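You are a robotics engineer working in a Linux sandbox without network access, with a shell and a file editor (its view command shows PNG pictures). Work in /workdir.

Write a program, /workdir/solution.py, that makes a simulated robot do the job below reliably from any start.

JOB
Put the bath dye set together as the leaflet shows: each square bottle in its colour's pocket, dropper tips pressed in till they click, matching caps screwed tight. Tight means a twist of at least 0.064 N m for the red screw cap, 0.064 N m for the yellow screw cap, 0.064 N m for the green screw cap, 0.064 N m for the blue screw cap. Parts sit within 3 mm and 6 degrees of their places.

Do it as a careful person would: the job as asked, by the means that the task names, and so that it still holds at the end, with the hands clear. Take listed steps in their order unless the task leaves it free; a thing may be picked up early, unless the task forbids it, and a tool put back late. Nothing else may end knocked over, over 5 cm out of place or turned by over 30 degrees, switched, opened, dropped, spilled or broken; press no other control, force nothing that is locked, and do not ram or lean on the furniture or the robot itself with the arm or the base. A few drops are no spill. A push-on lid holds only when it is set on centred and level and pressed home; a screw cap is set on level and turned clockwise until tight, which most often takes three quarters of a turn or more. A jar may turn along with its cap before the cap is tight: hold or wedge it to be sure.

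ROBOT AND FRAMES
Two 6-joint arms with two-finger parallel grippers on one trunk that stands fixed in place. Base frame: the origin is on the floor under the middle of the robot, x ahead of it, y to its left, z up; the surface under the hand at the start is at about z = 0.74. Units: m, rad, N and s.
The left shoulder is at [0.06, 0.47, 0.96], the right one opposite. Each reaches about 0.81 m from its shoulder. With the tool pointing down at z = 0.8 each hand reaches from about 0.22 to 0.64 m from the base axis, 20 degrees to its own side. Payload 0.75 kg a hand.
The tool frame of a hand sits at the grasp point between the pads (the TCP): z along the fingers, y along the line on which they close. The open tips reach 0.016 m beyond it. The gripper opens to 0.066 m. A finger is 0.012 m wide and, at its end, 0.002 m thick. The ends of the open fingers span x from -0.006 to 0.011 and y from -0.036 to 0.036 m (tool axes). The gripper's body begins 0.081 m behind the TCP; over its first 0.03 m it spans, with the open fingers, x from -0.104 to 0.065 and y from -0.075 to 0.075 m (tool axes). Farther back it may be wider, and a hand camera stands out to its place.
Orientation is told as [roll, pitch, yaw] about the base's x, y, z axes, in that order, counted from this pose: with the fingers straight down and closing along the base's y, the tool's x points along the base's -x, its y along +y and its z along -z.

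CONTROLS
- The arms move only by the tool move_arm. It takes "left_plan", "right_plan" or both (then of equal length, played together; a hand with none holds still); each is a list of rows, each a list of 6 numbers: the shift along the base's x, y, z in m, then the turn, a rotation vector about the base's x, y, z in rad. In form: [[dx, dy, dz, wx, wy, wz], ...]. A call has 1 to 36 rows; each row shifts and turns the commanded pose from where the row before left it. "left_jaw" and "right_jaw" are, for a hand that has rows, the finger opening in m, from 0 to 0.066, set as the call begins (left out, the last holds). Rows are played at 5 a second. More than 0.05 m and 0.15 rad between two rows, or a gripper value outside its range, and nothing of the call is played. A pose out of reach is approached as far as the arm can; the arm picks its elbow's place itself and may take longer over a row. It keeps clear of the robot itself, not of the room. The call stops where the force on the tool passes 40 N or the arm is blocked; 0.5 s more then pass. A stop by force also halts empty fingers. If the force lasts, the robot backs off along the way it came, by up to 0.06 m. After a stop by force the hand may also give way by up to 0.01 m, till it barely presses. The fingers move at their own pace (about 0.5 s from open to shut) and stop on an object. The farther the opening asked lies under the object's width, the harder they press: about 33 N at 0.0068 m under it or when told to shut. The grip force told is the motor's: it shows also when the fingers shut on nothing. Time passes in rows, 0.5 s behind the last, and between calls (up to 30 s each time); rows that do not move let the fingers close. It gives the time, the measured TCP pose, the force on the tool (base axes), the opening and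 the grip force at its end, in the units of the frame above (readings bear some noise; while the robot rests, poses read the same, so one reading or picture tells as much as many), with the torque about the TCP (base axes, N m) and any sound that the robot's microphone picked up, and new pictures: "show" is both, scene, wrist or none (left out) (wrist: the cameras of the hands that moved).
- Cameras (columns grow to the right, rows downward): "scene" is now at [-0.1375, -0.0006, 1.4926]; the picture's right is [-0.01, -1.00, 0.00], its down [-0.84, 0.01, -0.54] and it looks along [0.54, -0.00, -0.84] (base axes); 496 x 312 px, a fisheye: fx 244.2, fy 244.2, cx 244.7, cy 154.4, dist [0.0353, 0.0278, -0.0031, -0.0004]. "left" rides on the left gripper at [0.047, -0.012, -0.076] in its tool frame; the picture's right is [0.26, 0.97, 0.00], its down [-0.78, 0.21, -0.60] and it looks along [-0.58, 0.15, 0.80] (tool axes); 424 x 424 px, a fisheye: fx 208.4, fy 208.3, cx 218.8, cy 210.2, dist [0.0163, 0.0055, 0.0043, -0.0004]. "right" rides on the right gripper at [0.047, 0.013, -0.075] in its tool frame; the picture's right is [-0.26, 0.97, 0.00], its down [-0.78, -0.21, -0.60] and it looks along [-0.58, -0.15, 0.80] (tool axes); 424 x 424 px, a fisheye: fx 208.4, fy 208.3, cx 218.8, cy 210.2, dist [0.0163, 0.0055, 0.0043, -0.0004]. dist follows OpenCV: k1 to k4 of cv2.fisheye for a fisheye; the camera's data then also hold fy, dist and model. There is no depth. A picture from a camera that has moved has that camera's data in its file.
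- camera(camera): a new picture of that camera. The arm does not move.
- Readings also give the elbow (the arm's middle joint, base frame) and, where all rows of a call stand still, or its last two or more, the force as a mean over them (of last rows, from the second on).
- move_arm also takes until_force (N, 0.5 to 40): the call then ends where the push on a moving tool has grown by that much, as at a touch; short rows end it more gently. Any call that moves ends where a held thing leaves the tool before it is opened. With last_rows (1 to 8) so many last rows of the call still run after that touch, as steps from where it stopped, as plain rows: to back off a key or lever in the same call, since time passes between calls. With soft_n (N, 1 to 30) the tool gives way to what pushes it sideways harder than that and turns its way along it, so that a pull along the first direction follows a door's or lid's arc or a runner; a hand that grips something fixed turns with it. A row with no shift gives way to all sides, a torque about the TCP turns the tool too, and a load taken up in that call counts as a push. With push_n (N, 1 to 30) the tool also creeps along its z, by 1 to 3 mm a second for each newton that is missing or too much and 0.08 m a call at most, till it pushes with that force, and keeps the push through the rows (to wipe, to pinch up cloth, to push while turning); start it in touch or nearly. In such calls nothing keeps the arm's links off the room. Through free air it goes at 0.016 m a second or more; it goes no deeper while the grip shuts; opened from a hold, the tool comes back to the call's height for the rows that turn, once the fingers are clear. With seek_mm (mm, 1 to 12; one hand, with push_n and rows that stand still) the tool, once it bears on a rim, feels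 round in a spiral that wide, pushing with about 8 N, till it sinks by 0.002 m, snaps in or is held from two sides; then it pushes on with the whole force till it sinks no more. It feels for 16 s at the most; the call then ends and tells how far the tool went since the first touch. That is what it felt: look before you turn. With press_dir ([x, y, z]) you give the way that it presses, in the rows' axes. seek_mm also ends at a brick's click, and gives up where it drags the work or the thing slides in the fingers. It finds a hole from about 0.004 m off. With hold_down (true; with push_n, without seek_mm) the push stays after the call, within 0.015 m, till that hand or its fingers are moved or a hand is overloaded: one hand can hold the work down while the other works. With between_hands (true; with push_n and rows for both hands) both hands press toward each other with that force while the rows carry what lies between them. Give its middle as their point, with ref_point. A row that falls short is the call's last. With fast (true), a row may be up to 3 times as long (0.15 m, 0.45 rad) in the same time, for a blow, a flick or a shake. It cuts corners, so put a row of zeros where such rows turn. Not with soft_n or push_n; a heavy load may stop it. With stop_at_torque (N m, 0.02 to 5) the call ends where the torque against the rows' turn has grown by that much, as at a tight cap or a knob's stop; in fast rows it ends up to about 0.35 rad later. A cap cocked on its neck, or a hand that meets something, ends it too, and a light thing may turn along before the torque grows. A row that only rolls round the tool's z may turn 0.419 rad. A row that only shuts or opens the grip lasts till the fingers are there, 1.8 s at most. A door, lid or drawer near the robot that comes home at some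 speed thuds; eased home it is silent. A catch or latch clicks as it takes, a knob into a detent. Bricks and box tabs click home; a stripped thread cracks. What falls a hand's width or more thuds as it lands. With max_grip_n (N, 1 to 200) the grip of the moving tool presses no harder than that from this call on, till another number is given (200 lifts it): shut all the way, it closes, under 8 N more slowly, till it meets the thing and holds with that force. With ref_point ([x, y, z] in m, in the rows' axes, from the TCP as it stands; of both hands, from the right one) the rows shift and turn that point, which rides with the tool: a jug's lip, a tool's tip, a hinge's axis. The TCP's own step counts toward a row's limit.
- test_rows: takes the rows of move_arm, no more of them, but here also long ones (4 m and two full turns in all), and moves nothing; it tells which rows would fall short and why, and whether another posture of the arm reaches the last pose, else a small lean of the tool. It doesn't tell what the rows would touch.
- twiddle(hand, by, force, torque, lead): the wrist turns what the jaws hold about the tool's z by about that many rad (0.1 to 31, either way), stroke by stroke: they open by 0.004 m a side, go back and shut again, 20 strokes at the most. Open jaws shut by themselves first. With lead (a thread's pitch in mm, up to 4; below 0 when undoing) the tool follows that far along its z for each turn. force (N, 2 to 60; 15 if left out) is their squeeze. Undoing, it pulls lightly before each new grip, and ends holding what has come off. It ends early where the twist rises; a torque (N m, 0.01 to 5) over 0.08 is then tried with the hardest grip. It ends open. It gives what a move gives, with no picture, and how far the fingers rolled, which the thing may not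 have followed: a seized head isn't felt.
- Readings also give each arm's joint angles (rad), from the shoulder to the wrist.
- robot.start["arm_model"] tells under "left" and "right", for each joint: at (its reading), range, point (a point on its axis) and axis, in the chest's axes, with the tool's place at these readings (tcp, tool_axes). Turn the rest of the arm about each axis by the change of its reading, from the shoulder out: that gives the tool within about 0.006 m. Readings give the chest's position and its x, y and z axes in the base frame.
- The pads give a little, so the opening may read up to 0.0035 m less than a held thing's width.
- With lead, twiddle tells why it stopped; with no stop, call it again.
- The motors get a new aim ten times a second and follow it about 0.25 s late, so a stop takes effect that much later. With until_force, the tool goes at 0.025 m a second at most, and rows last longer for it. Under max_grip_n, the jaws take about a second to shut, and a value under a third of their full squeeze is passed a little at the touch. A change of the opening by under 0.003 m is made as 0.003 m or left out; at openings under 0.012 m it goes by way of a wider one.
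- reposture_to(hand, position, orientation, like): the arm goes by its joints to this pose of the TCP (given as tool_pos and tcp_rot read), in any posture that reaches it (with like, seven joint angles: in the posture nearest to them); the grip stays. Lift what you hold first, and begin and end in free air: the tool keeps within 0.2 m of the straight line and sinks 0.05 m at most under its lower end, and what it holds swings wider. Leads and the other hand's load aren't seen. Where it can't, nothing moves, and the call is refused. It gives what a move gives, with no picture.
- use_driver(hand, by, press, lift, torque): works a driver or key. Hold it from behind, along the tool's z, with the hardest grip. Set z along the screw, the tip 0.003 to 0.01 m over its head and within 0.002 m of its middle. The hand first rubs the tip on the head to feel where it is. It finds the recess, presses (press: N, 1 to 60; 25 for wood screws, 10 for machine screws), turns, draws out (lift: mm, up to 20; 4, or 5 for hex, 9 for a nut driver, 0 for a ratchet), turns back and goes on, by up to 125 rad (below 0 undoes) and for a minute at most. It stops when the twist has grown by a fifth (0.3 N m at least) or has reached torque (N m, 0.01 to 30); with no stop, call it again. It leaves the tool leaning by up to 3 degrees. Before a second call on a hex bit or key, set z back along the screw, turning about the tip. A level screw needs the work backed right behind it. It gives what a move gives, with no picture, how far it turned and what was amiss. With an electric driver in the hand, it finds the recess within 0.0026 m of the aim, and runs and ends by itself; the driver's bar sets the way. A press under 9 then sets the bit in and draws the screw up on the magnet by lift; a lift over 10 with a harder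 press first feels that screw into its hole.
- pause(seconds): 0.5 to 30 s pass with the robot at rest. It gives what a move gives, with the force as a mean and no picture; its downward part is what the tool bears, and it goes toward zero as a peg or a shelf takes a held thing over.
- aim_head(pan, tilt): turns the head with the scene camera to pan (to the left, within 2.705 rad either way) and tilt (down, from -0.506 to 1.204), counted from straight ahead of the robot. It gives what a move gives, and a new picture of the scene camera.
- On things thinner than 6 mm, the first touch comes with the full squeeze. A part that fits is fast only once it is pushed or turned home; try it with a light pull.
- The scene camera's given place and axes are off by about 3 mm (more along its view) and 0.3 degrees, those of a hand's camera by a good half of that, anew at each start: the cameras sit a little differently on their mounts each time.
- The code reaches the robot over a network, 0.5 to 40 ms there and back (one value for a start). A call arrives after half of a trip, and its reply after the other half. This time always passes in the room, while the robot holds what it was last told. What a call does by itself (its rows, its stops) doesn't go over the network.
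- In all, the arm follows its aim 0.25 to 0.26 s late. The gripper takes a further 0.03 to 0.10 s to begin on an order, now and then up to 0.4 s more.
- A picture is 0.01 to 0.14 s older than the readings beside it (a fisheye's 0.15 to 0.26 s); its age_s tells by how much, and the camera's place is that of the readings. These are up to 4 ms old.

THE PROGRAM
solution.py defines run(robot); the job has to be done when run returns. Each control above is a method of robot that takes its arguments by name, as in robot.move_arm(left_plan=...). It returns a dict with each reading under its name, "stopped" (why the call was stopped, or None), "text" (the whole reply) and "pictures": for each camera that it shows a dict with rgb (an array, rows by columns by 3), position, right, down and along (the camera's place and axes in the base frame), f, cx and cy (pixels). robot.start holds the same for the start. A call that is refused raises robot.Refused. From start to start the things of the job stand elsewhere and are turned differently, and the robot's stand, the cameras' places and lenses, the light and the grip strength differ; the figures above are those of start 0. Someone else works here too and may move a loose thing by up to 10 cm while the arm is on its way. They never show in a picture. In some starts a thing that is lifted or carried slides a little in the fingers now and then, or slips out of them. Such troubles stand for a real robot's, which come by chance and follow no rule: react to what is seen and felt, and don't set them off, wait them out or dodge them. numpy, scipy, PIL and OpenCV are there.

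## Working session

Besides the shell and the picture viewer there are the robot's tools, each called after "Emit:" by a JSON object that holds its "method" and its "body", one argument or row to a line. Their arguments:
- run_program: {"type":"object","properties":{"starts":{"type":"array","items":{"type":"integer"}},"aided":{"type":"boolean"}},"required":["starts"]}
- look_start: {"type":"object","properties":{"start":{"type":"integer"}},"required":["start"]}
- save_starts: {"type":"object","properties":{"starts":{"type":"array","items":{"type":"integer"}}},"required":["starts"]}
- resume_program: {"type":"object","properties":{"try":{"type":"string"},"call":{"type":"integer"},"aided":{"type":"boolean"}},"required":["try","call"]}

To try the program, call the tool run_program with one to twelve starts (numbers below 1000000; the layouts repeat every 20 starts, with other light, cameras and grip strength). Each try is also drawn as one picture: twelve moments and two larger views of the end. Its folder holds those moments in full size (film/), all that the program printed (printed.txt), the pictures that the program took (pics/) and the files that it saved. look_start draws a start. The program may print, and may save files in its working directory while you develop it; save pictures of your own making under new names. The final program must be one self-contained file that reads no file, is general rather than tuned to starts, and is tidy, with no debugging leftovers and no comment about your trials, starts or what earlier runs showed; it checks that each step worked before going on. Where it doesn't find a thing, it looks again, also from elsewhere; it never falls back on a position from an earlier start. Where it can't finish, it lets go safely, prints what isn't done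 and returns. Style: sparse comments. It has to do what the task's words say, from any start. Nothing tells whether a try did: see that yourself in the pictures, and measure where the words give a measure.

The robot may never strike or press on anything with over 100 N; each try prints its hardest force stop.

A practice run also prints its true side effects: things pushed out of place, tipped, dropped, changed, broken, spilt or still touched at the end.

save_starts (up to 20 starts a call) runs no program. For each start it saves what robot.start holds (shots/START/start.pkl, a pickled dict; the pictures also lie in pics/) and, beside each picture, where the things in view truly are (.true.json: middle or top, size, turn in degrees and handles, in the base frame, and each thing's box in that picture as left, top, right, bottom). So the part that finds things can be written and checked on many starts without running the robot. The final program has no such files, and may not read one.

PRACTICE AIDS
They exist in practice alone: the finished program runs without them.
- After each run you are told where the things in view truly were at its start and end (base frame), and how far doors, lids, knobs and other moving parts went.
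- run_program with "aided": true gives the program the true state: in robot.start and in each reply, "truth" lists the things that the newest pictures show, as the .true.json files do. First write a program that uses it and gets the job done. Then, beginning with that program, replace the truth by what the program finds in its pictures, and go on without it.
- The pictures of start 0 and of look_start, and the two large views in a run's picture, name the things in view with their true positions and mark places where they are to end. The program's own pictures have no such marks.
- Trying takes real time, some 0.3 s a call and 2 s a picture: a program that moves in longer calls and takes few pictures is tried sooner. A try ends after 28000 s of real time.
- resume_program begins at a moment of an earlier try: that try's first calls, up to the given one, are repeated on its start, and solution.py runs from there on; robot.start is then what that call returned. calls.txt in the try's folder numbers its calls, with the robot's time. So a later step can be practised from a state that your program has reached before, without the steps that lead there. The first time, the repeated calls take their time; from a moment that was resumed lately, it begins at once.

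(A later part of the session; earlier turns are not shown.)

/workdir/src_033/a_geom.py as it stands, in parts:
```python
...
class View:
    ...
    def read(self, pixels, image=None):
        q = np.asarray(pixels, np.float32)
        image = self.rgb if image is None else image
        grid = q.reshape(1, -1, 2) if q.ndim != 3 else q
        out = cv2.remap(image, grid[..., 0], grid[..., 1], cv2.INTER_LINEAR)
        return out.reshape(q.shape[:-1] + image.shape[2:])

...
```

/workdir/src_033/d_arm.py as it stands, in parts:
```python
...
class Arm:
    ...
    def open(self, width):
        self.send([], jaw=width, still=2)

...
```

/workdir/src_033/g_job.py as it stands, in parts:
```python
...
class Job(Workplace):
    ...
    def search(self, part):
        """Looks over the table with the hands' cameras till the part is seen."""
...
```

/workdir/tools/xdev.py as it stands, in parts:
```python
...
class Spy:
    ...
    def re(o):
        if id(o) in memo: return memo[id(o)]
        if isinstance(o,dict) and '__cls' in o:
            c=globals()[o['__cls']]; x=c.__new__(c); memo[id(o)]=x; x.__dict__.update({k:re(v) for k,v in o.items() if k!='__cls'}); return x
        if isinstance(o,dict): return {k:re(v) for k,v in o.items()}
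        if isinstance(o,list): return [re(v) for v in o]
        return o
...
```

```bash
cd /workdir && cat tools/xdev.py tools/m1.py tools/mk.sh tools/mkr.sh tools/dev.py tools/k30.py tools/sm.sh
```

```text
# ---- development hooks
import pickle, time as _time
np.set_printoptions(suppress=True,linewidth=220,precision=2)
VIEWS=[]
def flush(upto):
    for i in range(upto):
        if VIEWS[i] is None: continue
        tag,v=VIEWS[i]; VIEWS[i]=None
        d={k:x for k,x in v.__dict__.items() if k not in ('free','smooth','grain','likeness')}; d['rgb']=v.rgb.astype(np.uint8)
        for k in list(d):
            if isinstance(d[k],Pose): d[k]=('pose',d[k].p,d[k].R)
        with open('views.seq','ab') as f: pickle.dump((tag,d),f)
def keep(v,tag=''):
    flush(len(VIEWS)); VIEWS.append((tag,v)); return v
def dump(extra=None):
    import resource
    flush(len(VIEWS)); log('max rss MB',resource.getrusage(resource.RUSAGE_SELF).ru_maxrss//1024,'cpu',_time.process_time())
class Spy:
    def __init__(s,robot): s._r=robot; s.start=robot.start; s.Refused=robot.Refused; s.truth=robot.start.get('truth'); s.n=0; s.t=0; s.pics=0
    def __getattr__(s,name):
        f=getattr(s._r,name)
        def call(**k):
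            r=f(**k); s.n+=1; s.t=r.get('time_s',s.t)
            if r.get('pictures'): s.pics+=1; s.truth=r.get('truth')
            ex=[ln for ln in r.get('text','').split('\n') if any(w in ln for w in ('heard','reach','stopped','short'))]
            if ex and name!='test_rows': print(f'[{s.n} {s.t:.1f}]',name,'TEXT',*ex)
            return r
        return call
SPY=None
def log(*a): print(f'[{SPY.n} {SPY.t:.1f}]',*a)
def P3(P): return f'{P.p*1e3} yaw {np.degrees(yaw_of(P.R)):.1f}'
import inspect
def caller(k=2): return inspect.stack(0)[k].function
_look=Arm.look
def look(self):
    v=_look(self); v.truth=SPY.truth; v.side=self.side; v.call=SPY.n; v.load=self.load and self.load.name; v.held=self.held
    keep(v,caller()); return v
Arm.look=look
_fit=fit_edges
def fit_edges(view,model,prior,known,*a,**k):
    f=_fit(view,model,prior,known,*a,**k); d=prior.to(f.pose)
    log(f'   v{len(VIEWS)-1} fit {caller()} {f.hits}/{f.seen} at {f.pose.p*1e3} moved {d[:3]*1e3} {np.degrees(d[3:])}')
    view.__dict__.setdefault('fits',[]).append((getattr(getattr(model,'__self__',None),'name','stand' if caller()!='fit_mount' else 'mount'),f.pose.p,f.pose.R,prior.p,prior.R))
    return f
_match=match_stand
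def match_stand(view,*a,**k):
    r=_match(view,*a,**k); log('   match',round(r[0],2),r[1] and P3(r[1]))
    if view.tool is None: view.truth=SPY.truth; keep(view,'scene')
    return r
_cal=Arm.calibrate
def cal(self,s,st):
    r=_cal(self,s,st); log(self.side,'offsets',np.degrees(r[0]),'stand',P3(r[1]),'misfit %.1f'%r[2]); return r
Arm.calibrate=cal
def st(a,goal=None):
    s=f"{a.side} p {a.pose.p*1e3}"
    if goal is not None: m=goal.to(a.pose); s+=f" err {m[:3]*1e3} {np.degrees(m[3:])}"
    return s+f" F {a.reply[a.side+'_force']} Mz {a.twist} gap {a.gap*1e3:.1f} g {a.reply[a.side+'_grasp_force']}"
def wrapm(cls,name,after=None,before=None):
    f=getattr(cls,name)
    def g(self,*a,**k):
        if before: before(self,*a,**k)
        r=f(self,*a,**k)
        if after: after(self,r,*a,**k)
        return r
    g.__name__=name; setattr(cls,name,g)
def truths(*names):
    return '; '.join(f"{t['name']} {t['centre']} y{t['yaw']:.0f} t{t['tilt']}" for t in (SPY.truth or []) if any(n in t['name'] for n in names))
def tname(part): return {'bottle':part.colour+' stock','cap':part.colour+' screw'}.get(part.sort,'dropper')
JOB=None
def snapshot(tag):
    import copy
    S={'arms':[{k:v for k,v in a.__dict__.items() if k not in('robot','reply','load')} for a in JOB.arms],'loads':[a.load and JOB.parts.index(a.load) for a in JOB.arms],
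       'job':{k:v for k,v in JOB.__dict__.items() if k not in('robot','arms')},'start':START0}
    import io
    class Pk(pickle.Pickler):
        def reducer_override(s,o):
            if isinstance(o,(Pose,View,Chain,Part,Leaflet)): return (dict,(),None,None,iter([('__cls',type(o).__name__)]+[(k,v) for k,v in o.__dict__.items() if k not in('smooth','grain','likeness','truth','fits')]))
            return NotImplemented
    with open(f'snap_{SPY.n}.pkl','wb') as f: Pk(f).dump(S)
    log('SNAP',tag)
def unsnap(path,robot):
    memo={}
    def re(o):
        if id(o) in memo: return memo[id(o)]
        if isinstance(o,dict) and '__cls' in o:
            c=globals()[o['__cls']]; x=c.__new__(c); memo[id(o)]=x; x.__dict__.update({k:re(v) for k,v in o.items() if k!='__cls'}); return x
        if isinstance(o,dict): return {k:re(v) for k,v in o.items()}
        if isinstance(o,list): return [re(v) for v in o]
        return o
    S=pickle.load(open(path,'rb')); global START0; START0=S['start']; now=robot.start; robot.start={**now,**START0}
    S=re(S); job=Job(robot); job.__dict__.update(S['job'])
    for a,d,l in zip(job.arms,S['arms'],S['loads']):
        a.__dict__.update(d); a.load=None if l is None else job.parts[l]; a.take(now)
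    return job
START0=None
wrapm(Arm,'settle',after=lambda a,r,g,*x,**k:log('   settled',st(a,g)))
wrapm(Arm,'lower',after=lambda a,r,g,*x,**k:log('   lowered left %.1f'%(r*1e3),st(a,g)))
wrapm(Arm,'shut',after=lambda a,r,*x,**k:log('   shut',st(a)))
wrapm(Arm,'open',after=lambda a,r,*x,**k:log('   open',st(a)))
wrapm(Arm,'bear',after=lambda a,r,poses,push=0,**k:log('      bear',push,st(a,poses[-1]),'q5 %.2f lag %.1f strain %.3f'%(a.q[5],a.sign*1e3*(a.q[5]-a.aim_q[5]),(a.twist+a.windup)/2)))
wrapm(Arm,'admits',after=lambda a,r,g:r or log('   not admitted',P3(g)))
wrapm(Job,'advance',before=lambda j,p:snapshot(p.name))
for n_ in('pick','place','put_down'): wrapm(Job,n_,before=lambda j,a,p,n_=n_:log('==',n_,a.side,p.name,p.pose and P3(p.pose)))
wrapm(Job,'slide_stand',before=lambda j,w:(j.stand_home and snapshot('return'),log('== slide',P3(j.stand),np.array(w)*1e3)),after=lambda j,r,w:log('   pulled',P3(j.stand),truths('stand','tray')))
wrapm(Arm,'drag',after=lambda a,r,g:log('   dragged',st(a,g)))
wrapm(Job,'screw',before=lambda j,a,c,h:log('== screw'))
wrapm(Job,'screw',after=lambda j,r,a,c,h:log('   screwed',c.turned))
wrapm(Job,'sight_cap',after=lambda j,r,a,c,d:log('   cap height %.1f'%(r*1e3)))
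wrapm(Job,'tighten',after=lambda j,r,a,c,h:log('   tightened',truths(tname(c))))
wrapm(Job,'sight',after=lambda j,r,a,p,*x:log('      in tool',a.pose.inv()(p.pose.p)*1e3,truths(tname(p)) if not x else ''))
wrapm(Job,'sight_load',after=lambda j,r,v,a:log('      held',a.held.p*1e3,np.degrees(turn_of(a.held.R@DOWNWARD)),'|',truths(tname(a.load)) if a.load.sort!='dropper tip' else [(t['centre'],t['tilt']) for t in SPY.truth or [] if 'dropper' in t['name'] and norm(np.array(t['centre'])-a.pose.p)<0.04]))
wrapm(Job,'note',after=lambda j,r,*x:log('   noted',[(p.name[:22],np.round(p.pose.p[:2]*1e3).tolist()) for p in j.parts if p.pose and p not in j.fitted]))
_rate=rate
def rate(view,part,pose,shifts):
    r=_rate(view,part,pose,shifts)
    if caller()=='sight_cap': log('      cap rate %.2f'%r[0].max(),shifts[np.argmax(r[0])]*1e3)
    return r
_scan=scan
def scan(view,part,centre,half):
    r=_scan(view,part,centre,half); log('      scan',part.sort,part.colour,half,[(round(s,2),np.round(p.p[:2]*1e3).tolist()) for s,p in r[:6]]); return r
class Abort(BaseException): pass
GUARD={'setbacks':7,'time':1900,'n':0,'t0':None}
def guard(j):
    GUARD['n']+=1
    if GUARD['n']>GUARD['setbacks']: raise Abort('too many setbacks')
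wrapm(Job,'recover',before=guard)
_send=Arm.send
GOAL=[None]
def send(self,*a,**k):
    GUARD['t0']=GUARD['t0'] or SPY.t
    if SPY.t-GUARD['t0']>GUARD['time']: raise Abort('too long')
    r=_send(self,*a,**k)
    if GOAL[0] is not None:
        foot=self.held(self.load.bottom*UP) if self.load else PAD*UP; log('      step foot err',(self.pose(foot)-GOAL[0](foot))*1e3,np.degrees(GOAL[0].to(self.pose)[3:]),'F',self.reply[self.side+'_force'],'q-aim',(self.q-self.aim_q)*1e3)
    return r
Arm.send=send
_lower=Arm.lower
def lower(self,goal,force):
    GOAL[0]=goal; foot=self.held(self.load.bottom*UP) if self.load else PAD*UP; log('      start foot err',(self.pose(foot)-goal(foot))*1e3,'sag',self.slack[:,0]*1e3,'play',self.slack[:,1]*1e3)
    try: return _lower(self,goal,force)
    finally: GOAL[0]=None
Arm.lower=lower
wrapm(Job,'sight_socket',after=lambda j,r,a,d:log('      off centre',j.off_centre[a.load.pocket,:2]*1e3))
def begin(robot,snap=None):
    global SPY,JOB,START0
    SPY=robot=Spy(robot)
    if snap:
        import glob
        JOB=unsnap(glob.glob(f'/workdir/runs/{snap[0]}*/snap_{snap[1]}.pkl')[0],robot); SPY.n=snap[1]
        for a in JOB.arms: a.matched=True
    else:
        START0={k:robot.start[k] for k in ('arm_model','chest position','chest axes','pictures')}
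        JOB=Job(robot)
    return JOB
_run=run
def run(robot,snap=None):
    global Job
    job=begin(robot,snap); J=Job; Job=lambda r:job
    try: _run(robot)
    except Abort as e: log('ABORT',e)
    finally: dump(); log('END pictures',SPY.pics)
#!/bin/bash
cd /workdir; cat src/[a-y]_*.py tools/xdev.py $1 > solution.py; python3 -m py_compile solution.py
#!/bin/bash
# mkr.sh RUN CALL : build for a resume
cd /workdir; sed "s/snap=None/snap=('$1',$2)/" tools/m1.py > tools/m2.py
/workdir/tools/mk.sh tools/m2.py
import sys,glob,json,pickle,time,os
exec(''.join(open(f).read() for f in sorted(glob.glob('/workdir/src/[a-y]_*.py'))))
np.set_printoptions(suppress=True,linewidth=220,precision=2)
def start(s): return pickle.load(open(f'/workdir/shots/{s}/start.pkl','rb'))
def things(s):
    T={}
    for c in ['scene','left','right']:
        for t in json.load(open(f'/workdir/shots/{s}/pics/000_{c}.true.json'))['things']: T[(t['name'],tuple(t['centre']))]=t
    return list(T.values())
def named(T,n): return [t for t in T if t['name']==n]
def show(name,ims,cols=3):
    ims=[np.clip(i,0,255).astype(np.uint8) for i in ims]
    H=max(i.shape[0] for i in ims);W=max(i.shape[1] for i in ims)
    ims=[np.pad(i,((0,H-i.shape[0]),(0,W-i.shape[1]),(0,0))) for i in ims]
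    while len(ims)%cols: ims.append(ims[0]*0)
    cv2.imwrite(f'/workdir/view/{name}.png',np.vstack([np.hstack(ims[i:i+cols]) for i in range(0,len(ims),cols)])[...,::-1])
def crop(view,P,half=60,sc=4,marks=(),text=''):
    c=np.round(view.project(P)).astype(int) if len(P)==3 else np.array(P)
    M=np.array([[-sc,0,(half+c[0])*sc],[0,-sc,(half+c[1])*sc]],float)
    im=np.clip(cv2.warpAffine(view.rgb,M,(2*half*sc,2*half*sc),flags=cv2.INTER_CUBIC),0,255).astype(np.uint8)
    for pts,col in marks:
        for q in (pts if pts.shape[1]==2 else view.project(pts))@M[:,:2].T+M[:,2]: cv2.circle(im,(int(round(q[0]*8)),int(round(q[1]*8))),8,col,-1,cv2.LINE_AA,3)
    cv2.putText(im,text,(4,14),0,0.45,(255,255,0),1)
    return im
def load_views(run):
    V=[]; out=[]; extra=None; g=glob.glob(f'/workdir/runs/{run}/views.seq') or glob.glob(f'/workdir/runs/{run}*/views.seq')
    if g:
        with open(g[0],'rb') as f:
            while f.peek(1): out.append(pickle.load(f))
    else: out,extra=pickle.load(open(glob.glob(f'/workdir/runs/{run}*/views.pkl')[0],'rb'))
    for tag,d in out:
        v=View.__new__(View); v.__dict__.update({k:(Pose(x[1],x[2]) if isinstance(x,tuple) and len(x)==3 and x[0]=='pose' else x) for k,x in d.items()})
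        v.rgb=v.rgb.astype(np.float32); v.free=np.ones(v.rgb.shape[:2],np.float32); v.tag=tag; V.append(v)
    return V,extra
def side(view,xy,z0,z1,half=0.022,px=0.00008,text=''):
    d=unit(np.r_[xy-view.cam.p[:2],0]); r=np.cross(d,UP)
    u,z=np.meshgrid(np.arange(-half,half,px),np.arange(z1,z0,-px))
    P=np.r_[xy,0]+u[...,None]*r+z[...,None]*UP
    q=view.project(P).astype(np.float32); im=np.clip(cv2.remap(view.rgb,q[...,0],q[...,1],cv2.INTER_CUBIC),0,255).astype(np.uint8)
    for k in range(int(np.ceil(z0*200)),int(z1*200)+1):
        y=int(round((z1-k/200)/px)); cv2.putText(im,str(k*5),(2,y+4),0,0.4,(0,255,0),1)
        for j in range(-int(half*200),int(half*200)+1): cv2.circle(im,(int(round((j/200+half)/px)),y),1 if j else 2,(0,255,0),-1)
    cv2.putText(im,text,(60,14),0,0.5,(255,255,0),1)
    return im
exec(open('/workdir/tools/dev.py').read())
import io
def snap(run,call):
    memo={}
    def re(o):
        if id(o) in memo: return memo[id(o)]
        if isinstance(o,dict) and '__cls' in o:
            c=globals()[o['__cls']]; x=c.__new__(c); memo[id(o)]=x; x.__dict__.update({k:re(v) for k,v in o.items() if k!='__cls'}); return x
        if isinstance(o,dict): return {k:re(v) for k,v in o.items()}
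        if isinstance(o,list): return [re(v) for v in o]
        return o
    S=pickle.load(open(f'/workdir/runs/{run}/snap_{call}.pkl','rb'))
    class R: start={**start(int(run.split('start')[1])%20),**S['start']}
    S=re(S); j=Job(R); j.__dict__.update(S['job'])
    for a,d,l in zip(j.arms,S['arms'],S['loads']):
        a.__dict__.update(d); a.load=None if l is None else j.parts[l]
    return j
def roomimg(j,marks=(),sc=3):
    grid,room=j.table_room()
    rgb=j.scene.sample(grid); free=j.scene.sample(grid,j.scene.free)
    a=rgb*(0.5+0.5*free[...,None]); b=a.copy(); b[room<0.006]=b[room<0.006]*0.4+np.array([0,90,120]); 
    out=[]
    for im in (a,b):
        im=cv2.resize(np.clip(im,0,255).astype(np.uint8),None,fx=sc,fy=sc,interpolation=cv2.INTER_NEAREST)
        for pts,col in marks:
            for q in ((pts-grid[0,0])[:,:2]/RASTER+0.5)*sc: cv2.circle(im,(int(q[0]),int(q[1])),1,col,-1)
        out.append(np.ascontiguousarray(im.transpose(1,0,2)[::-1,::-1]))
    return out
def outl(st): return st(rectangle((0,0,TABLE-STAND_TOP),(0.26,0.084),0,trim=0).point)
#!/bin/bash
# sm.sh RUN : trouble summary
for d in /workdir/runs/$1_start*; do echo "== $(basename $d)"; grep -E "Trying|Stopped|While|TEXT|== slide|pulled|Not done|complete|ABORT|Error" $d/printed.txt | grep -v "heard: snap" | cut -c1-200; echo -n "   screwed: "; grep -E "screwed|cap height" $d/printed.txt | awk '{printf "%s ",$NF}'; echo; done
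```

```bash
cd /workdir && grep -n "Trying again" runs/033_start112/printed.txt; awk '/== pick right dropper/{f=1} f' runs/033_start112/printed.txt | grep -v "step foot" | cut -c1-230 | head -60
```

```text
325:Trying again: the dropper tip of the red bottle is not where it was.
[267 335.4] == pick right dropper tip of the red bottle [ 422.16 -301.14  754.8 ] yaw 0.0
[268 339.0]    open right p [ 440.36 -225.09  925.86] F [3.7, 2.4, -1.0] Mz 0.0 gap 31.9 g 0.0
[272 347.2]       scan dropper tip red 0.018 [(0.67, [421.0, -299.0])]
[272 347.2]    v36 fit sight 95/112 at [ 421.18 -298.88  757.24] moved [-0.22 -0.02  2.44] [-0.08 -0.03 -0.  ]
[272 347.2]       in tool [47.1  -1.98 65.36] dropper tip [0.42, -0.131, 0.764] y-91 t0; dropper tip [0.419, -0.187, 0.764] y-91 t0; dropper tip [0.418, -0.243, 0.764] y-91 t0; dropper tip [0.418, -0.299, 0.764] y-91 t0
[273 348.9]    settled right p [ 417.22 -300.32  800.31] err [-0.56 -1.43 -2.93] [-0.33  0.16  0.07] F [-4.8, -2.4, 0.4] Mz -0.04 gap 31.9 g 0.0
[275 349.9]       scan dropper tip red 0.005 [(0.79, [421.0, -299.0])]
[275 349.9]    v37 fit sight 92/107 at [ 421.55 -299.16  757.53] moved [ 0.37 -0.28  0.29] [-0.01 -0.01  0.  ]
[275 349.9]       in tool [ 3.86 -1.48 42.26] 
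[276 351.4]       start foot err [ 0.62 -0.71  7.47] sag [ 1.19 28.25  6.1   2.85 -1.61 -3.65] play [ 2.95 23.44  9.67  2.45  3.9   3.18]
[279 353.6]    lowered left 0.8 right p [ 418.08 -299.7   777.84] err [-0.07 -0.53  0.81] [ 0.3   0.52 -0.09] F [-3.1, -1.7, 1.6] Mz 0.03 gap 31.9 g 0.0
[280 355.1]    shut right p [ 418.62 -299.08  777.63] F [-2.2, -0.6, 1.1] Mz 0.01 gap 11.5 g 31.3
[281 356.7] == put_down right dropper tip of the red bottle [ 421.55 -299.16  757.53] yaw 180.0
[285 366.9]    v38 fit sight_load 36/52 at [311.45  -4.81 781.8 ] moved [-0.12  0.23 -0.  ] [ 0.01  0.11 -0.  ]
[285 366.9]    v38 fit sight_load 39/51 at [311.49  -4.81 781.7 ] moved [-0.08  0.24 -0.1 ] [ 0.01  0.1  -0.  ]
[285 366.9]       held [ 3.73  0.24 20.38] [-0.01  0.1  -0.  ] | [([0.311, -0.005, 0.787], 1)]
[286 368.3]       start foot err [ 2.68 -1.56 21.63] sag [-1.31 29.25  8.72 -3.81 -0.75  2.92] play [ 2.92 22.22  9.76  2.28  4.05  3.02]
[294 374.1]    lowered left 8.3 right p [317.98  -3.04 771.45] err [0.28 1.2  8.26] [0.29 0.12 0.01] F [-2.3, -3.6, 9.4] Mz 0.0 gap 11.5 g 30.9
[296 376.0]    open right p [317.88  -1.05 774.53] F [-2.3, -4.1, -0.2] Mz 0.03 gap 31.4 g 0.1
[297 377.5] SNAP dropper tip of the red bottle
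[297 377.5] == pick left dropper tip of the red bottle [314.24  -2.7  750.8 ] yaw 0.0
[299 382.9]    open left p [212.03 399.94 985.96] F [0.0, -0.7, 0.2] Mz 0.0 gap 32.2 g 0.1
[303 389.1]       scan dropper tip red 0.018 [(0.51, [298.0, 3.0])]
[303 389.1]    v39 fit sight 39/111 at [297.94   2.77 750.79] moved [-0.5  -0.55 -0.01] [ 0.01 -0.02  0.  ]
[303 389.1]       in tool [50.09  3.95 66.8 ] dropper tip [0.42, -0.186, 0.764] y-90 t0; dropper tip [0.419, -0.242, 0.764] y-90 t0; dropper tip [0.285, 0.006, 0.748] y70 t108
[305 391.5]    settled left p [301.47   2.15 796.9 ] err [ 0.13 -0.63  0.11] [-0.01  0.28  0.  ] F [4.0, -8.1, -1.9] Mz 0.0 gap 32.2 g 0.0
[307 392.5]       scan dropper tip red 0.005 [(0.41, [294.0, 4.0])]
[307 392.5]    v40 fit sight 31/114 at [296.39   3.74 745.53] moved [-1.54  0.97 -5.26] [ 0.03 -0.03 -0.  ]
[307 392.5]       scan dropper tip red 0.14 [(0.4, [291.0, 3.0]), (0.39, [325.0, -92.0])]
[307 392.5]    noted [('dropper tip of the yel', [421.0, -247.0]), ('dropper tip of the gre', [422.0, -131.0]), ('dropper tip of the blu', [424.0, -186.0]), ('red cap', [358.0, -186.0]), ('yellow cap', [358.0, -307.0]), ('green ca
Trying again: the dropper tip of the red bottle is not where it was.
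[309 394.9]    open left p [301.98   2.27 797.17] F [0.5, -2.2, 0.2] Mz -0.05 gap 44.2 g 0.0
[310 397.1] SNAP dropper tip of the red bottle
[313 399.3]       scan dropper tip red 0.18 [(0.36, [297.0, 3.0])]
[313 399.3]    noted [('dropper tip of the yel', [421.0, -247.0]), ('dropper tip of the gre', [422.0, -131.0]), ('dropper tip of the blu', [424.0, -186.0]), ('red cap', [358.0, -186.0]), ('yellow cap', [358.0, -307.0]), ('green ca
[316 402.2]       scan dropper tip red 0.18 [(0.47, [295.0, 6.0])]
[316 402.2]    noted [('dropper tip of the yel', [421.0, -247.0]), ('dropper tip of the gre', [422.0, -131.0]), ('dropper tip of the blu', [424.0, -186.0]), ('red cap', [358.0, -186.0]), ('yellow cap', [358.0, -307.0]), ('green ca
[320 410.4]       scan dropper tip red 0.18 [(0.67, [426.0, -187.0]), (0.62, [424.0, -130.0]), (0.45, [294.0, -1.0])]
[320 410.4]    noted [('dropper tip of the yel', [421.0, -247.0]), ('dropper tip of the gre', [422.0, -131.0]), ('dropper tip of the blu', [424.0, -186.0]), ('red cap', [358.0, -186.0]), ('yellow cap', [358.0, -307.0]), ('green ca
[324 418.8]       scan dropper tip red 0.18 [(0.45, [297.0, 7.0]), (0.39, [446.0, -88.0]), (0.38, [427.0, 188.0]), (0.38, [477.0, 241.0]), (0.35, [334.0, -87.0]), (0.31, [429.0, 163.0])]
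[324 418.8]    noted [('dropper tip of the yel', [421.0, -247.0]), ('dropper tip of the gre', [422.0, -131.0]), ('dropper tip of the blu', [424.0, -186.0]), ('red cap', [358.0, -186.0]), ('yellow cap', [358.0, -307.0]), ('green ca
[328 427.6]       scan dropper tip red 0.18 [(0.75, [424.0, -188.0]), (0.71, [425.0, -246.0]), (0.67, [423.0, -132.0]), (0.52, [303.0, -2.0]), (0.31, [441.0, -96.0])]
[328 427.6]    noted [('dropper tip of the yel', [421.0, -247.0]), ('dropper tip of the gre', [422.0, -131.0]), ('dropper tip of the blu', [424.0, -186.0]), ('red cap', [358.0, -186.0]), ('yellow cap', [358.0, -307.0]), ('green ca
[332 435.2]       scan dropper tip red 0.18 []
[332 435.2]    noted [('dropper tip of the yel', [421.0, -247.0]), ('dropper tip of the gre', [422.0, -131.0]), ('dropper tip of the blu', [424.0, -186.0]), ('red cap', [358.0, -186.0]), ('yellow cap', [358.0, -307.0]), ('green ca
[336 441.5]       scan dropper tip red 0.18 [(0.66, [425.0, -242.0]), (0.66, [425.0, -186.0]), (0.5, [425.0, -129.0])]
[336 441.5]    noted [('dropper tip of the yel', [421.0, -247.0]), ('dropper tip of the gre', [422.0, -131.0]), ('dropper tip of the blu', [424.0, -186.0]), ('red cap', [358.0, -186.0]), ('yellow cap', [358.0, -307.0]), ('green ca
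[340 448.2]       scan dropper tip red 0.18 [(0.52, [426.0, 182.0]), (0.33, [475.0, 362.0]), (0.32, [474.0, 227.0])]
[340 448.2]    noted [('dropper tip of the yel', [421.0, -247.0]), ('dropper tip of the gre', [422.0, -131.0]), ('dropper tip of the blu', [424.0, -186.0]), ('red cap', [358.0, -186.0]), ('yellow cap', [358.0, -307.0]), ('green ca
[343 451.8]       scan dropper tip red 0.18 [(0.36, [423.0, 188.0]), (0.32, [606.0, 8.0])]
[343 451.8]    noted [('dropper tip of the yel', [421.0, -247.0]), ('dropper tip of the gre', [422.0, -131.0]), ('dropper tip of the blu', [424.0, -186.0]), ('red cap', [358.0, -186.0]), ('yellow cap', [358.0, -307.0]), ('green ca
[347 460.0]       scan dropper tip red 0.18 [(0.72, [423.0, -132.0]), (0.66, [425.0, -188.0]), (0.66, [423.0, -244.0]), (0.37, [337.0, -107.0])]
[347 460.0]    noted [('dropper tip of the yel', [421.0, -247.0]), ('dropper tip of the gre', [422.0, -131.0]), ('dropper tip of the blu', [424.0, -186.0]), ('red cap', [358.0, -186.0]), ('yellow cap', [358.0, -307.0]), ('green ca
[350 463.6]       scan dropper tip red 0.18 [(0.76, [424.0, -245.0]), (0.73, [424.0, -188.0]), (0.7, [423.0, -132.0]), (0.61, [659.0, -105.0]), (0.4, [686.0, -202.0])]
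[350 463.6]    noted [('dropper tip of the yel', [421.0, -247.0]), ('dropper tip of the gre', [422.0, -131.0]), ('dropper tip of the blu', [424.0, -186.0]), ('red cap', [358.0, -186.0]), ('yellow cap', [358.0, -307.0]), ('green ca
[354 472.4]       scan dropper tip red 0.18 [(0.48, [561.0, 331.0]), (0.45, [507.0, 276.0]), (0.45, [562.0, 357.0]), (0.44, [507.0, 311.0]), (0.4, [424.0, 183.0]), (0.33, [482.0, 353.0])]
[354 472.4]    noted [('dropper tip of the yel', [421.0, -247.0]), ('dropper tip of the gre', [422.0, -131.0]), ('dropper tip of the blu', [424.0, -186.0]), ('red cap', [358.0, -186.0]), ('yellow cap', [358.0, -307.0]), ('green ca
[358 481.4]       scan dropper tip red 0.18 [(0.69, [423.0, -188.0]), (0.66, [422.0, -131.0]), (0.63, [423.0, -246.0]), (0.48, [654.0, -165.0]), (0.43, [653.0, -310.0]), (0.39, [666.0, -282.0])]
[358 481.4]    noted [('dropper tip of the yel', [421.0, -247.0]), ('dropper tip of the gre', [422.0, -131.0]), ('dropper tip of the blu', [424.0, -186.0]), ('red cap', [358.0, -186.0]), ('yellow cap', [358.0, -307.0]), ('green ca
[362 488.4]       scan dropper tip red 0.18 [(0.36, [352.0, 246.0])]
```

```bash
cd /workdir && awk '/== pick left blue bottle/{f=1} f' runs/033_start115/printed.txt | grep -v "step foot" | cut -c1-220 | head -110
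```

```text
[223 272.4] == pick left blue bottle [330.15 390.39 744.  ] yaw 80.0
[228 280.4]       scan bottle blue 0.018 [(0.83, [329.0, 390.0])]
[228 280.4]    v31 fit sight 261/307 at [328.38 389.81 744.28] moved [-0.2  -0.58  0.28] [-0.33 -0.16 -1.02]
[228 280.4]       in tool [ 50.42  -0.74 123.72] blue stock bottle [0.32, 0.386, 0.782] y-100 t0
[230 283.4]    settled left p [329.91 389.23 842.29] err [-1.8   0.07 -2.  ] [-0.03  0.44  0.02] F [-0.3, 0.4, 1.0] Mz 0.04 gap 52.1 g 0.0
[232 284.4]       scan bottle blue 0.005 [(0.81, [328.0, 389.0])]
[232 284.4]    v32 fit sight 195/261 at [328.38 389.09 744.37] moved [ 0.   -0.72  0.08] [ 0.04 -0.04  0.08]
[232 284.4]       in tool [-0.14 -0.7  97.2 ] 
[233 286.3]       start foot err [ 0.8  -0.07  8.08] sag [ 2.48 22.86  6.15  2.3  -4.55  0.72] play [ 2.52 19.85  6.33  2.    3.69  3.43]
[236 288.5]    lowered left 0.6 left p [332.44 388.78 803.45] err [0.72 0.34 0.59] [ 0.25  0.21 -0.07] F [-2.4, 0.7, 1.4] Mz 0.01 gap 52.1 g 0.0
[237 290.0]    shut left p [332.85 388.89 803.19] F [-1.8, -1.1, 3.3] Mz 0.03 gap 33.2 g 32.9
[238 291.5] == put_down left blue bottle [328.38 389.09 744.37] yaw -10.9
[243 298.3]    v33 fit sight_load 128/178 at [283.97  -0.2  772.73] moved [-0.43  0.31  0.41] [-0.04 -0.44 -0.  ]
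[243 298.3]    v33 fit sight_load 135/180 at [283.84  -0.24 772.9 ] moved [-0.55  0.27  0.58] [-0.03 -0.46  0.01]
[243 298.3]       held [ 4.21  0.32 58.7 ] [ 0.04 -0.44 -0.  ] | blue stock bottle [0.276, -0.002, 0.81] y-89 t1
[244 299.8]       start foot err [ 0.6   1.15 20.2 ] sag [ 0.17 31.98  2.04  0.97 -0.18 -1.94] play [ 2.5  19.68  6.46  1.96  3.78  3.27]
[250 304.0]    lowered left 8.9 left p [289.22  -1.41 799.53] err [ 0.55 -1.05  8.87] [-0.35  0.1   0.08] F [-1.1, 0.7, 8.4] Mz 0.05 gap 33.2 g 33.6
[252 305.8]    open left p [289.01  -1.61 799.63] F [2.1, -3.9, -0.6] Mz -0.01 gap 52.1 g 0.1
[253 307.4] SNAP blue bottle
[253 307.4] == pick right blue bottle [284.45  -1.42 740.  ] yaw -0.0
[259 317.1]       scan bottle blue 0.018 [(0.83, [278.0, -1.0])]
[259 317.1]    v34 fit sight 201/307 at [278.5   -0.82 740.16] moved [0.87 0.6  0.16] [ 0.48 -0.13  0.87]
[259 317.1]       in tool [ 51.99   1.2  119.84] blue stock bottle [0.277, -0.003, 0.778] y-89 t0
[260 319.0]    settled right p [282.8   -2.06 841.03] err [ 0.91 -1.29  0.87] [ 0.5  -0.25  0.07] F [2.8, 7.6, -2.0] Mz -0.01 gap 52.1 g 0.1
[262 320.0]       scan bottle blue 0.005 [(0.82, [278.0, -2.0])]
[262 320.0]    v35 fit sight 170/262 at [278.3   -0.81 739.99] moved [-0.2   0.01 -0.17] [-0.11 -0.05  0.13]
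[262 320.0]       in tool [  4.64   0.63 100.93] 
[263 322.1]       start foot err [-0.2  -0.83  7.44] sag [-0.69 23.61 14.52  1.13 -4.81  5.46] play [ 3.   22.34 10.32  3.26  6.21  2.72]
[266 324.3]    lowered left 0.6 right p [282.73  -0.61 799.12] err [1.03 0.15 0.63] [-0.04 -0.5   0.18] F [-2.0, -2.5, 0.8] Mz -0.01 gap 52.1 g 0.1
[267 325.8]    shut right p [282.86   0.09 798.83] F [-1.5, -1.9, 5.5] Mz 0.04 gap 33.2 g 32.8
[268 327.8] move_arm TEXT stopped in row 5 (right hand): the held thing left the tool; the commanded pose is now the measured one
Trying again: the right arm was stopped: stopped in row 5 (right hand): the held thing left the tool; the commanded pose is now the measured one.
[272 333.6] SNAP blue bottle
[272 333.6] == place right blue bottle [278.3   -0.81 739.99] yaw 1.0
Trying again: the blue bottle has slid in the fingers.
[273 337.1] SNAP blue bottle
[273 337.1] == put_down right blue bottle [278.3   -0.81 739.99] yaw 1.0
[279 343.3]    v36 fit sight_load 109/148 at [282.73  -2.58 771.5 ] moved [ 0.11 -0.21 -0.12] [0.05 0.04 0.01]
[279 343.3]    v36 fit sight_load 110/148 at [282.75  -2.58 771.51] moved [ 0.13 -0.21 -0.11] [0.05 0.02 0.02]
[279 343.3]       held [ 5.05  0.21 80.12] [ 0.05 -0.04 -0.01] | blue stock bottle [0.281, -0.003, 0.808] y90 t2
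[280 344.8]       start foot err [ 0.91 -0.06 21.24] sag [ 0.05 28.71  8.49 -3.55 -0.26 -2.17] play [ 3.   22.29  9.39  3.26  5.88  2.73]
[287 349.8]    lowered left 9.6 right p [278.81   2.71 821.7 ] err [-0.08  2.43  9.58] [ 0.31 -0.12 -0.11] F [-0.8, -1.3, 7.9] Mz -0.07 gap 19.9 g 32.7
[289 351.6]    open right p [278.63   3.21 821.81] F [1.2, 2.5, -0.1] Mz 0.0 gap 51.9 g 0.0
[290 353.1] SNAP blue bottle
[290 353.1] == pick right blue bottle [284.08   2.86 740.  ] yaw 180.0
[299 364.4]       scan bottle blue 0.018 [(0.81, [283.0, 2.0])]
[299 364.4]    v37 fit sight 184/307 at [282.19   3.04 740.37] moved [-0.33  0.97  0.37] [ 0.17 -0.19 -0.24]
[299 364.4]       in tool [ 35.09  -2.04 123.6 ] blue stock bottle [0.281, 0.001, 0.778] y89 t0
[300 366.0]    settled right p [282.99  -0.4  840.48] err [ 0.81 -0.04  0.11] [-0.32  0.16  0.42] F [-3.5, -7.0, 0.1] Mz 0.03 gap 51.9 g 0.1
[302 367.0]       scan bottle blue 0.005 [(0.81, [282.0, 3.0])]
[302 367.0]    v38 fit sight 162/260 at [282.19   2.83 740.19] moved [ 0.01 -0.2  -0.18] [-0.02 -0.16  0.  ]
[302 367.0]       in tool [  3.2   -0.71 100.18] 
[303 369.1]       start foot err [-0.47  0.19  7.84] sag [-1.94 23.8   6.67 -0.12  2.76 -3.01] play [ 3.   22.08  8.98  3.26  5.65  2.73]
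[307 372.0]    lowered left -2.3 right p [280.8   -1.73 796.37] err [-1.38 -1.17 -2.32] [-0.55  0.1  -0.17] F [-3.7, -6.4, 1.5] Mz 0.02 gap 51.9 g 0.2
[308 373.5]    shut right p [281.    -1.43 796.27] F [-2.2, -5.3, 2.4] Mz -0.02 gap 33.2 g 32.8
[309 375.2] move_arm TEXT stopped in row 5 (right hand): the held thing left the tool; the commanded pose is now the measured one
Trying again: the right arm was stopped: stopped in row 5 (right hand): the held thing left the tool; the commanded pose is now the measured one.
[313 381.3] SNAP blue bottle
[313 381.3] == place right blue bottle [282.19   2.83 740.19] yaw -90.2
Trying again: the blue bottle has slid in the fingers.
[314 384.7] SNAP blue bottle
[314 384.7] == put_down right blue bottle [282.19   2.83 740.19] yaw -90.2
[321 392.1]    v39 fit sight_load 113/147 at [282.77  -1.06 770.17] moved [ 0.11 -0.05 -1.56] [0.01 0.03 0.01]
[321 392.1]    v39 fit sight_load 115/147 at [282.72  -0.97 770.37] moved [ 0.06  0.05 -1.36] [0.01 0.02 0.  ]
[321 392.1]       held [ 5.    0.01 81.56] [ 0.    0.03 -0.01] | blue stock bottle [0.282, -0.002, 0.808] y160 t1
[322 393.5]       start foot err [-1.15  0.37 21.29] sag [-0.82 32.49  1.58  2.92  7.74 -3.3 ] play [ 3.   22.04  8.54  3.14  5.57  2.57]
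[329 398.7]    lowered left 8.4 right p [289.53  -0.3  821.93] err [0.97 1.64 8.37] [-0.13  0.02 -0.06] F [-0.6, -0.4, 7.2] Mz 0.01 gap 19.1 g 32.9
[331 400.6]    open right p [289.65  -0.13 821.42] F [-0.5, -2.5, -1.8] Mz 0.02 gap 52.3 g 0.1
[332 402.1] SNAP blue bottle
[332 402.1] == pick right blue bottle [284.94   1.45 740.  ] yaw -22.9
[342 410.4]       scan bottle blue 0.018 [(0.77, [285.0, 3.0])]
[342 410.4]    v40 fit sight 189/280 at [285.03   2.61 740.55] moved [ 0.09 -0.45  0.55] [-0.17 -0.22  0.32]
[342 410.4]       in tool [ 18.36   1.54 123.76] blue stock bottle [0.283, 0.001, 0.778] y160 t0
[343 411.6]    settled right p [281.66   4.01 839.89] err [-0.17  0.25 -0.65] [-0.28  0.08 -0.22] F [0.5, 1.5, 3.0] Mz -0.02 gap 52.3 g 0.1
[345 412.6]       scan bottle blue 0.005 [(0.78, [285.0, 3.0])]
[345 412.6]    v41 fit sight 170/261 at [284.8    2.51 740.2 ] moved [-0.24 -0.1  -0.35] [-0.03 -0.07 -0.07]
[345 412.6]       in tool [ 3.29 -0.22 98.9 ] 
[346 414.5]       start foot err [ 0.71 -0.81  7.27] sag [ 2.41 27.21  7.03  2.65 -1.28  1.97] play [ 3.   21.91  8.51  3.14  5.67  2.57]
[349 416.6]    lowered left 0.6 right p [282.89   3.66 799.29] err [1.29 0.   0.59] [ 0.12 -0.03 -0.04] F [-1.4, -3.3, 2.2] Mz 0.0 gap 52.3 g 0.0
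[350 418.2]    shut right p [283.09   3.96 799.19] F [-0.6, -1.7, 5.4] Mz 0.04 gap 33.2 g 33.1
[351 419.7] == place right blue bottle [284.8    2.51 740.2 ] yaw 160.3
[352 421.6] move_arm TEXT stopped in row 4 (right hand): the held thing left the tool; the commanded pose is now the measured one
Trying again: the right arm was stopped: stopped in row 4 (right hand): the held thing left the tool; the commanded pose is now the measured one.
[354 425.0] SNAP blue bottle
[357 430.0]       scan bottle blue 0.18 [(0.39, [312.0, 61.0])]
[357 430.0]    noted []
[360 433.0]       scan bottle blue 0.18 [(0.43, [305.0, 55.0])]
[360 433.0]    noted []
[364 441.4]       scan bottle blue 0.18 [(0.47, [301.0, 53.0])]
[364 441.4]    noted []
[368 449.5]       scan bottle blue 0.18 [(0.37, [319.0, 61.0])]
[368 449.5]    noted []
[372 458.1]       scan bottle blue 0.18 []
[372 458.1]    noted []
[376 465.5]       scan bottle blue 0.18 []
[376 465.5]    noted []
[380 471.6]       scan bottle blue 0.18 []
[380 471.6]    noted []
[384 478.3]       scan bottle blue 0.18 []
[384 478.3]    noted []
[388 485.3]       scan bottle blue 0.18 []
[388 485.3]    noted []
[392 493.6]       scan bottle blue 0.18 []
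[392 493.6]    noted []
[396 502.7]       scan bottle blue 0.18 []
[396 502.7]    noted []
[400 510.9]       scan bottle blue 0.18 []
[400 510.9]    noted []
[404 519.2]       scan bottle blue 0.18 []
[404 519.2]    noted []
```

```bash
cd /workdir && awk '/== put_down right dropper/{f=1} f' runs/033_start112/printed.txt | cut -c1-230 | head -20; sed -n 283,300p runs/033_start112/calls.txt | cut -c1-400; ls runs/033_start112 | head -30
```

```text
[281 356.7] == put_down right dropper tip of the red bottle [ 421.55 -299.16  757.53] yaw 180.0
[285 366.9]    v38 fit sight_load 36/52 at [311.45  -4.81 781.8 ] moved [-0.12  0.23 -0.  ] [ 0.01  0.11 -0.  ]
[285 366.9]    v38 fit sight_load 39/51 at [311.49  -4.81 781.7 ] moved [-0.08  0.24 -0.1 ] [ 0.01  0.1  -0.  ]
[285 366.9]       held [ 3.73  0.24 20.38] [-0.01  0.1  -0.  ] | [([0.311, -0.005, 0.787], 1)]
[286 368.3]       start foot err [ 2.68 -1.56 21.63] sag [-1.31 29.25  8.72 -3.81 -0.75  2.92] play [ 2.92 22.22  9.76  2.28  4.05  3.02]
[287 369.0]       step foot err [-0.39 -0.17 20.11] [0.26 0.43 0.04] F [-2.0, -4.7, 1.1] q-aim [-1.37  5.82 13.15 -4.65 -1.11  4.44]
[288 369.8]       step foot err [-0.8   1.07 17.32] [ 0.45  0.33 -0.05] F [-2.7, -3.9, 1.6] q-aim [ 0.43  5.   13.99 -0.26  0.31  1.98]
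[289 370.5]       step foot err [-0.83  1.58 15.32] [ 0.45  0.33 -0.04] F [-2.0, -3.7, 1.4] q-aim [ 0.9   4.39 11.55  4.48  3.48 -1.63]
[290 371.2]       step foot err [ 0.53  0.39 12.38] [ 0.18  0.05 -0.01] F [-2.3, -3.6, 2.1] q-aim [ 0.45  4.15 11.83 -1.68  0.19 -0.37]
[291 371.9]       step foot err [-0.09  1.04  9.86] [0.29 0.17 0.  ] F [-1.9, -3.6, 2.2] q-aim [ 0.81  3.35 11.63 -4.19  0.58  4.49]
[292 372.7]       step foot err [0.21 1.4  8.37] [ 0.36  0.12 -0.1 ] F [-3.2, -4.5, 3.2] q-aim [ 0.75  0.79 11.11  1.02  0.84  0.4 ]
[293 373.4]       step foot err [0.2  1.41 8.37] [0.41 0.12 0.02] F [-3.0, -5.6, 5.6] q-aim [ 0.59 -5.35 12.15  1.4  -3.78  3.04]
[294 374.1]       step foot err [0.22 1.36 8.27] [0.29 0.12 0.01] F [-2.3, -3.6, 9.4] q-aim [ 0.94 -9.58  9.72 -0.19 -0.17 -0.6 ]
[294 374.1]    lowered left 8.3 right p [317.98  -3.04 771.45] err [0.28 1.2  8.26] [0.29 0.12 0.01] F [-2.3, -3.6, 9.4] Mz 0.0 gap 11.5 g 30.9
[296 376.0]    open right p [317.88  -1.05 774.53] F [-2.3, -4.1, -0.2] Mz 0.03 gap 31.4 g 0.1
[297 377.5] SNAP dropper tip of the red bottle
[297 377.5] == pick left dropper tip of the red bottle [314.24  -2.7  750.8 ] yaw 0.0
[299 382.9]    open left p [212.03 399.94 985.96] F [0.0, -0.7, 0.2] Mz 0.0 gap 32.2 g 0.1
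[303 389.1]       scan dropper tip red 0.018 [(0.51, [298.0, 3.0])]
[303 389.1]    v39 fit sight 39/111 at [297.94   2.77 750.79] moved [-0.5  -0.55 -0.01] [ 0.01 -0.02  0.  ]
283 365.9 s move_arm
284 366.9 s pause
285 367.0 s camera
286 368.3 s move_arm
287 369.0 s move_arm
288 369.8 s move_arm
289 370.5 s move_arm
290 371.2 s move_arm
291 371.9 s move_arm
292 372.7 s move_arm
293 373.4 s move_arm
294 374.1 s move_arm
295 374.9 s move_arm
296 376.0 s move_arm
297 377.5 s move_arm
298 381.8 s move_arm
299 382.9 s move_arm
300 386.7 s move_arm
calls.txt
film
film.png
pics
printed.txt
snap_111.pkl
snap_150.pkl
snap_188.pkl
snap_216.pkl
snap_264.pkl
snap_297.pkl
snap_310.pkl
snap_39.pkl
snap_66.pkl
solution.py
views.seq
```

```bash
cd /workdir && cat > tools/k60.py <<'E'
import re,glob,numpy as np
rows=[]
for d in sorted(glob.glob('/workdir/runs/03[123]_start*')):
    L=open(d+'/printed.txt').read().split('\n')
    cur=None
    for l in L:
        m=re.search(r'== (put_down|place|pick) (left|right) (.*?) (\[|None)',l)
        if m: cur=m.groups(); low=None
        if cur and cur[0]=='put_down':
            m=re.search(r'lowered left (\S+) \w+ p \[(.*?)\].*F \[(.*?)\]',l)
            if m: low=(float(m[1]),np.array(m[2].split(),float),m[3])
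            m=re.search(r'open \w+ p \[(.*?)\]',l)
            if m and low: 
                print(d[-12:],cur[1],cur[2][:12],'left',low[0],'F',low[2],'relax move',np.round(np.array(m[1].split(),float)-low[1],1)); low=None
E
python3 tools/k60.py | grep dropper
```

```text
s/032_start0 right dropper tip  left 9.9 F -2.1, -5.3, 5.8 relax move [1.  2.4 3.4]
s/032_start0 right dropper tip  left 6.9 F -1.8, -5.7, 9.8 relax move [-0.2  0.3  0.1]
s/032_start0 right dropper tip  left 8.3 F -1.8, -2.9, 9.0 relax move [ 0.   0.  -0.1]
s/032_start0 right dropper tip  left 9.1 F 0.3, -1.5, 6.8 relax move [ 1.   1.2 -0. ]
/032_start10 right dropper tip  left 8.5 F -2.4, -4.7, 7.5 relax move [-0.1  0.7  0.3]
/032_start10 right dropper tip  left 7.5 F -1.7, -1.8, 6.3 relax move [ 0.2  0.3 -0.1]
/032_start13 right dropper tip  left 9.9 F -1.0, -0.2, 7.0 relax move [0.3 0.1 0.1]
/032_start13 right dropper tip  left 9.6 F -1.9, -3.6, 7.4 relax move [ 0.6 -1.4 -0.4]
/032_start14 right dropper tip  left 9.5 F 0.3, 1.0, 5.7 relax move [0.4 0.8 2.1]
/032_start14 right dropper tip  left 8.4 F -2.3, -4.3, 9.1 relax move [-1.  -1.2 -2. ]
/032_start14 right dropper tip  left 9.7 F -1.2, -3.2, 5.6 relax move [0.5 0.6 0. ]
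/032_start14 right dropper tip  left 8.2 F -2.3, -6.3, 13.7 relax move [ 0.2 -0.7  0.5]
/032_start17 right dropper tip  left 10.1 F -2.8, -3.8, 6.9 relax move [0.4 1.5 1.5]
/032_start17 right dropper tip  left 9.1 F -2.8, -4.2, 7.0 relax move [-1.9  0.9 -0.5]
/032_start19 right dropper tip  left 9.5 F 0.9, 0.5, 11.7 relax move [0.4 0.7 0.2]
/032_start19 right dropper tip  left 8.9 F -1.6, -4.6, 4.8 relax move [0.2 0.2 0.1]
/032_start19 right dropper tip  left 9.6 F -3.6, -6.9, 6.2 relax move [ 0.2 -0.1  0.3]
/032_start22 right dropper tip  left 8.6 F -0.8, -2.8, 8.6 relax move [-0.  -1.   0.1]
/032_start26 right dropper tip  left 8.9 F 1.5, 4.0, 6.4 relax move [ 0.2  0.2 -0.1]
/032_start26 right dropper tip  left 8.9 F -5.2, -7.7, 7.5 relax move [0.5 2.5 4.1]
/032_start26 right dropper tip  left 8.8 F 0.9, 0.1, 6.4 relax move [0.3 0.8 0.8]
/032_start38 right dropper tip  left 10.1 F -2.8, -4.6, 5.3 relax move [0.1 0.4 0.1]
/032_start38 right dropper tip  left 9.4 F -3.7, -4.9, 5.1 relax move [ 0.3  0.8 -0.1]
/032_start38 right dropper tip  left 9.6 F -3.4, -9.2, 7.5 relax move [-0.1 -0.1 -0.1]
/032_start38 right dropper tip  left 8.7 F 0.1, 1.6, 7.6 relax move [ 0.1  0.1 -0.3]
s/032_start8 right dropper tip  left 10.3 F -1.1, -1.8, 7.5 relax move [-0.1  0.6  0.4]
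s/032_start8 right dropper tip  left 9.5 F -1.7, -5.1, 9.6 relax move [ 0.2 -0.1  0.3]
s/032_start8 right dropper tip  left 10.5 F -2.6, -4.9, 6.3 relax move [0.  0.5 0.4]
033_start101 right dropper tip  left 7.0 F -1.8, 0.9, 5.5 relax move [-0.3  0.2 -0.1]
033_start101 right dropper tip  left 6.4 F -2.3, -4.4, 6.7 relax move [0.2 0.1 0.1]
033_start101 right dropper tip  left 6.4 F -1.7, -5.4, 7.2 relax move [0.5 1.6 0.4]
033_start103 right dropper tip  left 8.6 F -1.4, -4.1, 10.5 relax move [ 0.4  0.8 -1. ]
033_start103 right dropper tip  left 9.4 F -1.7, -4.1, 9.7 relax move [ 0.1 -0.4  0.5]
033_start105 right dropper tip  left 5.9 F 0.4, -1.3, 6.9 relax move [0.  0.2 0.2]
033_start105 right dropper tip  left 7.3 F -1.5, -5.5, 7.6 relax move [-0.1  0.   0. ]
033_start107 right dropper tip  left 7.4 F -2.6, -5.0, 6.4 relax move [-0.1 -0.6 -0.1]
033_start109 right dropper tip  left 8.2 F -1.7, -4.9, 8.6 relax move [-0.3 -0.3 -0.2]
033_start109 right dropper tip  left 7.6 F -0.9, 0.2, 8.0 relax move [-0.1  0.2 -0.1]
033_start109 right dropper tip  left 8.3 F -1.1, -2.8, 4.2 relax move [0.5 1.1 0.6]
033_start109 right dropper tip  left 9.1 F -1.7, -6.2, 6.5 relax move [-0.1  0.5  0. ]
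033_start110 right dropper tip  left 10.2 F -2.0, -3.7, 8.1 relax move [0.6 0.5 0.9]
033_start110 right dropper tip  left 7.4 F -1.3, -4.0, 7.6 relax move [0.3 1.6 1. ]
033_start111 right dropper tip  left 8.4 F -1.5, -6.0, 6.2 relax move [0.6 0.2 1.6]
033_start111 right dropper tip  left 9.1 F -3.0, -4.4, 7.6 relax move [0.4 0.4 0.2]
033_start111 right dropper tip  left 9.6 F -2.9, -5.5, 8.3 relax move [0.2 0.6 0.3]
033_start111 right dropper tip  left 8.7 F -2.1, -5.4, 7.6 relax move [0.3 0.4 0.2]
033_start112 right dropper tip  left 8.3 F -2.3, -3.6, 9.4 relax move [-0.1  2.   3.1]
033_start116 right dropper tip  left 7.1 F -2.7, -6.5, 7.3 relax move [ 0.4 -0.3  0.2]
033_start116 right dropper tip  left 7.2 F 0.5, -1.0, 7.9 relax move [-0.4 -0.2 -2.4]
033_start117 right dropper tip  left 10.1 F -3.6, -5.7, 8.0 relax move [-1.4 -1.3 -2.4]
033_start117 right dropper tip  left 6.7 F -0.8, -1.2, 6.9 relax move [1.  1.8 1.4]
033_start119 right dropper tip  left 9.2 F -1.9, -4.6, 6.0 relax move [0.2 0.1 0.1]
033_start119 right dropper tip  left 7.4 F -2.6, -4.9, 6.9 relax move [0.4 0.6 0.2]
033_start119 right dropper tip  left 7.2 F -0.4, -2.5, 6.2 relax move [ 0.8 -0.   0.3]
```

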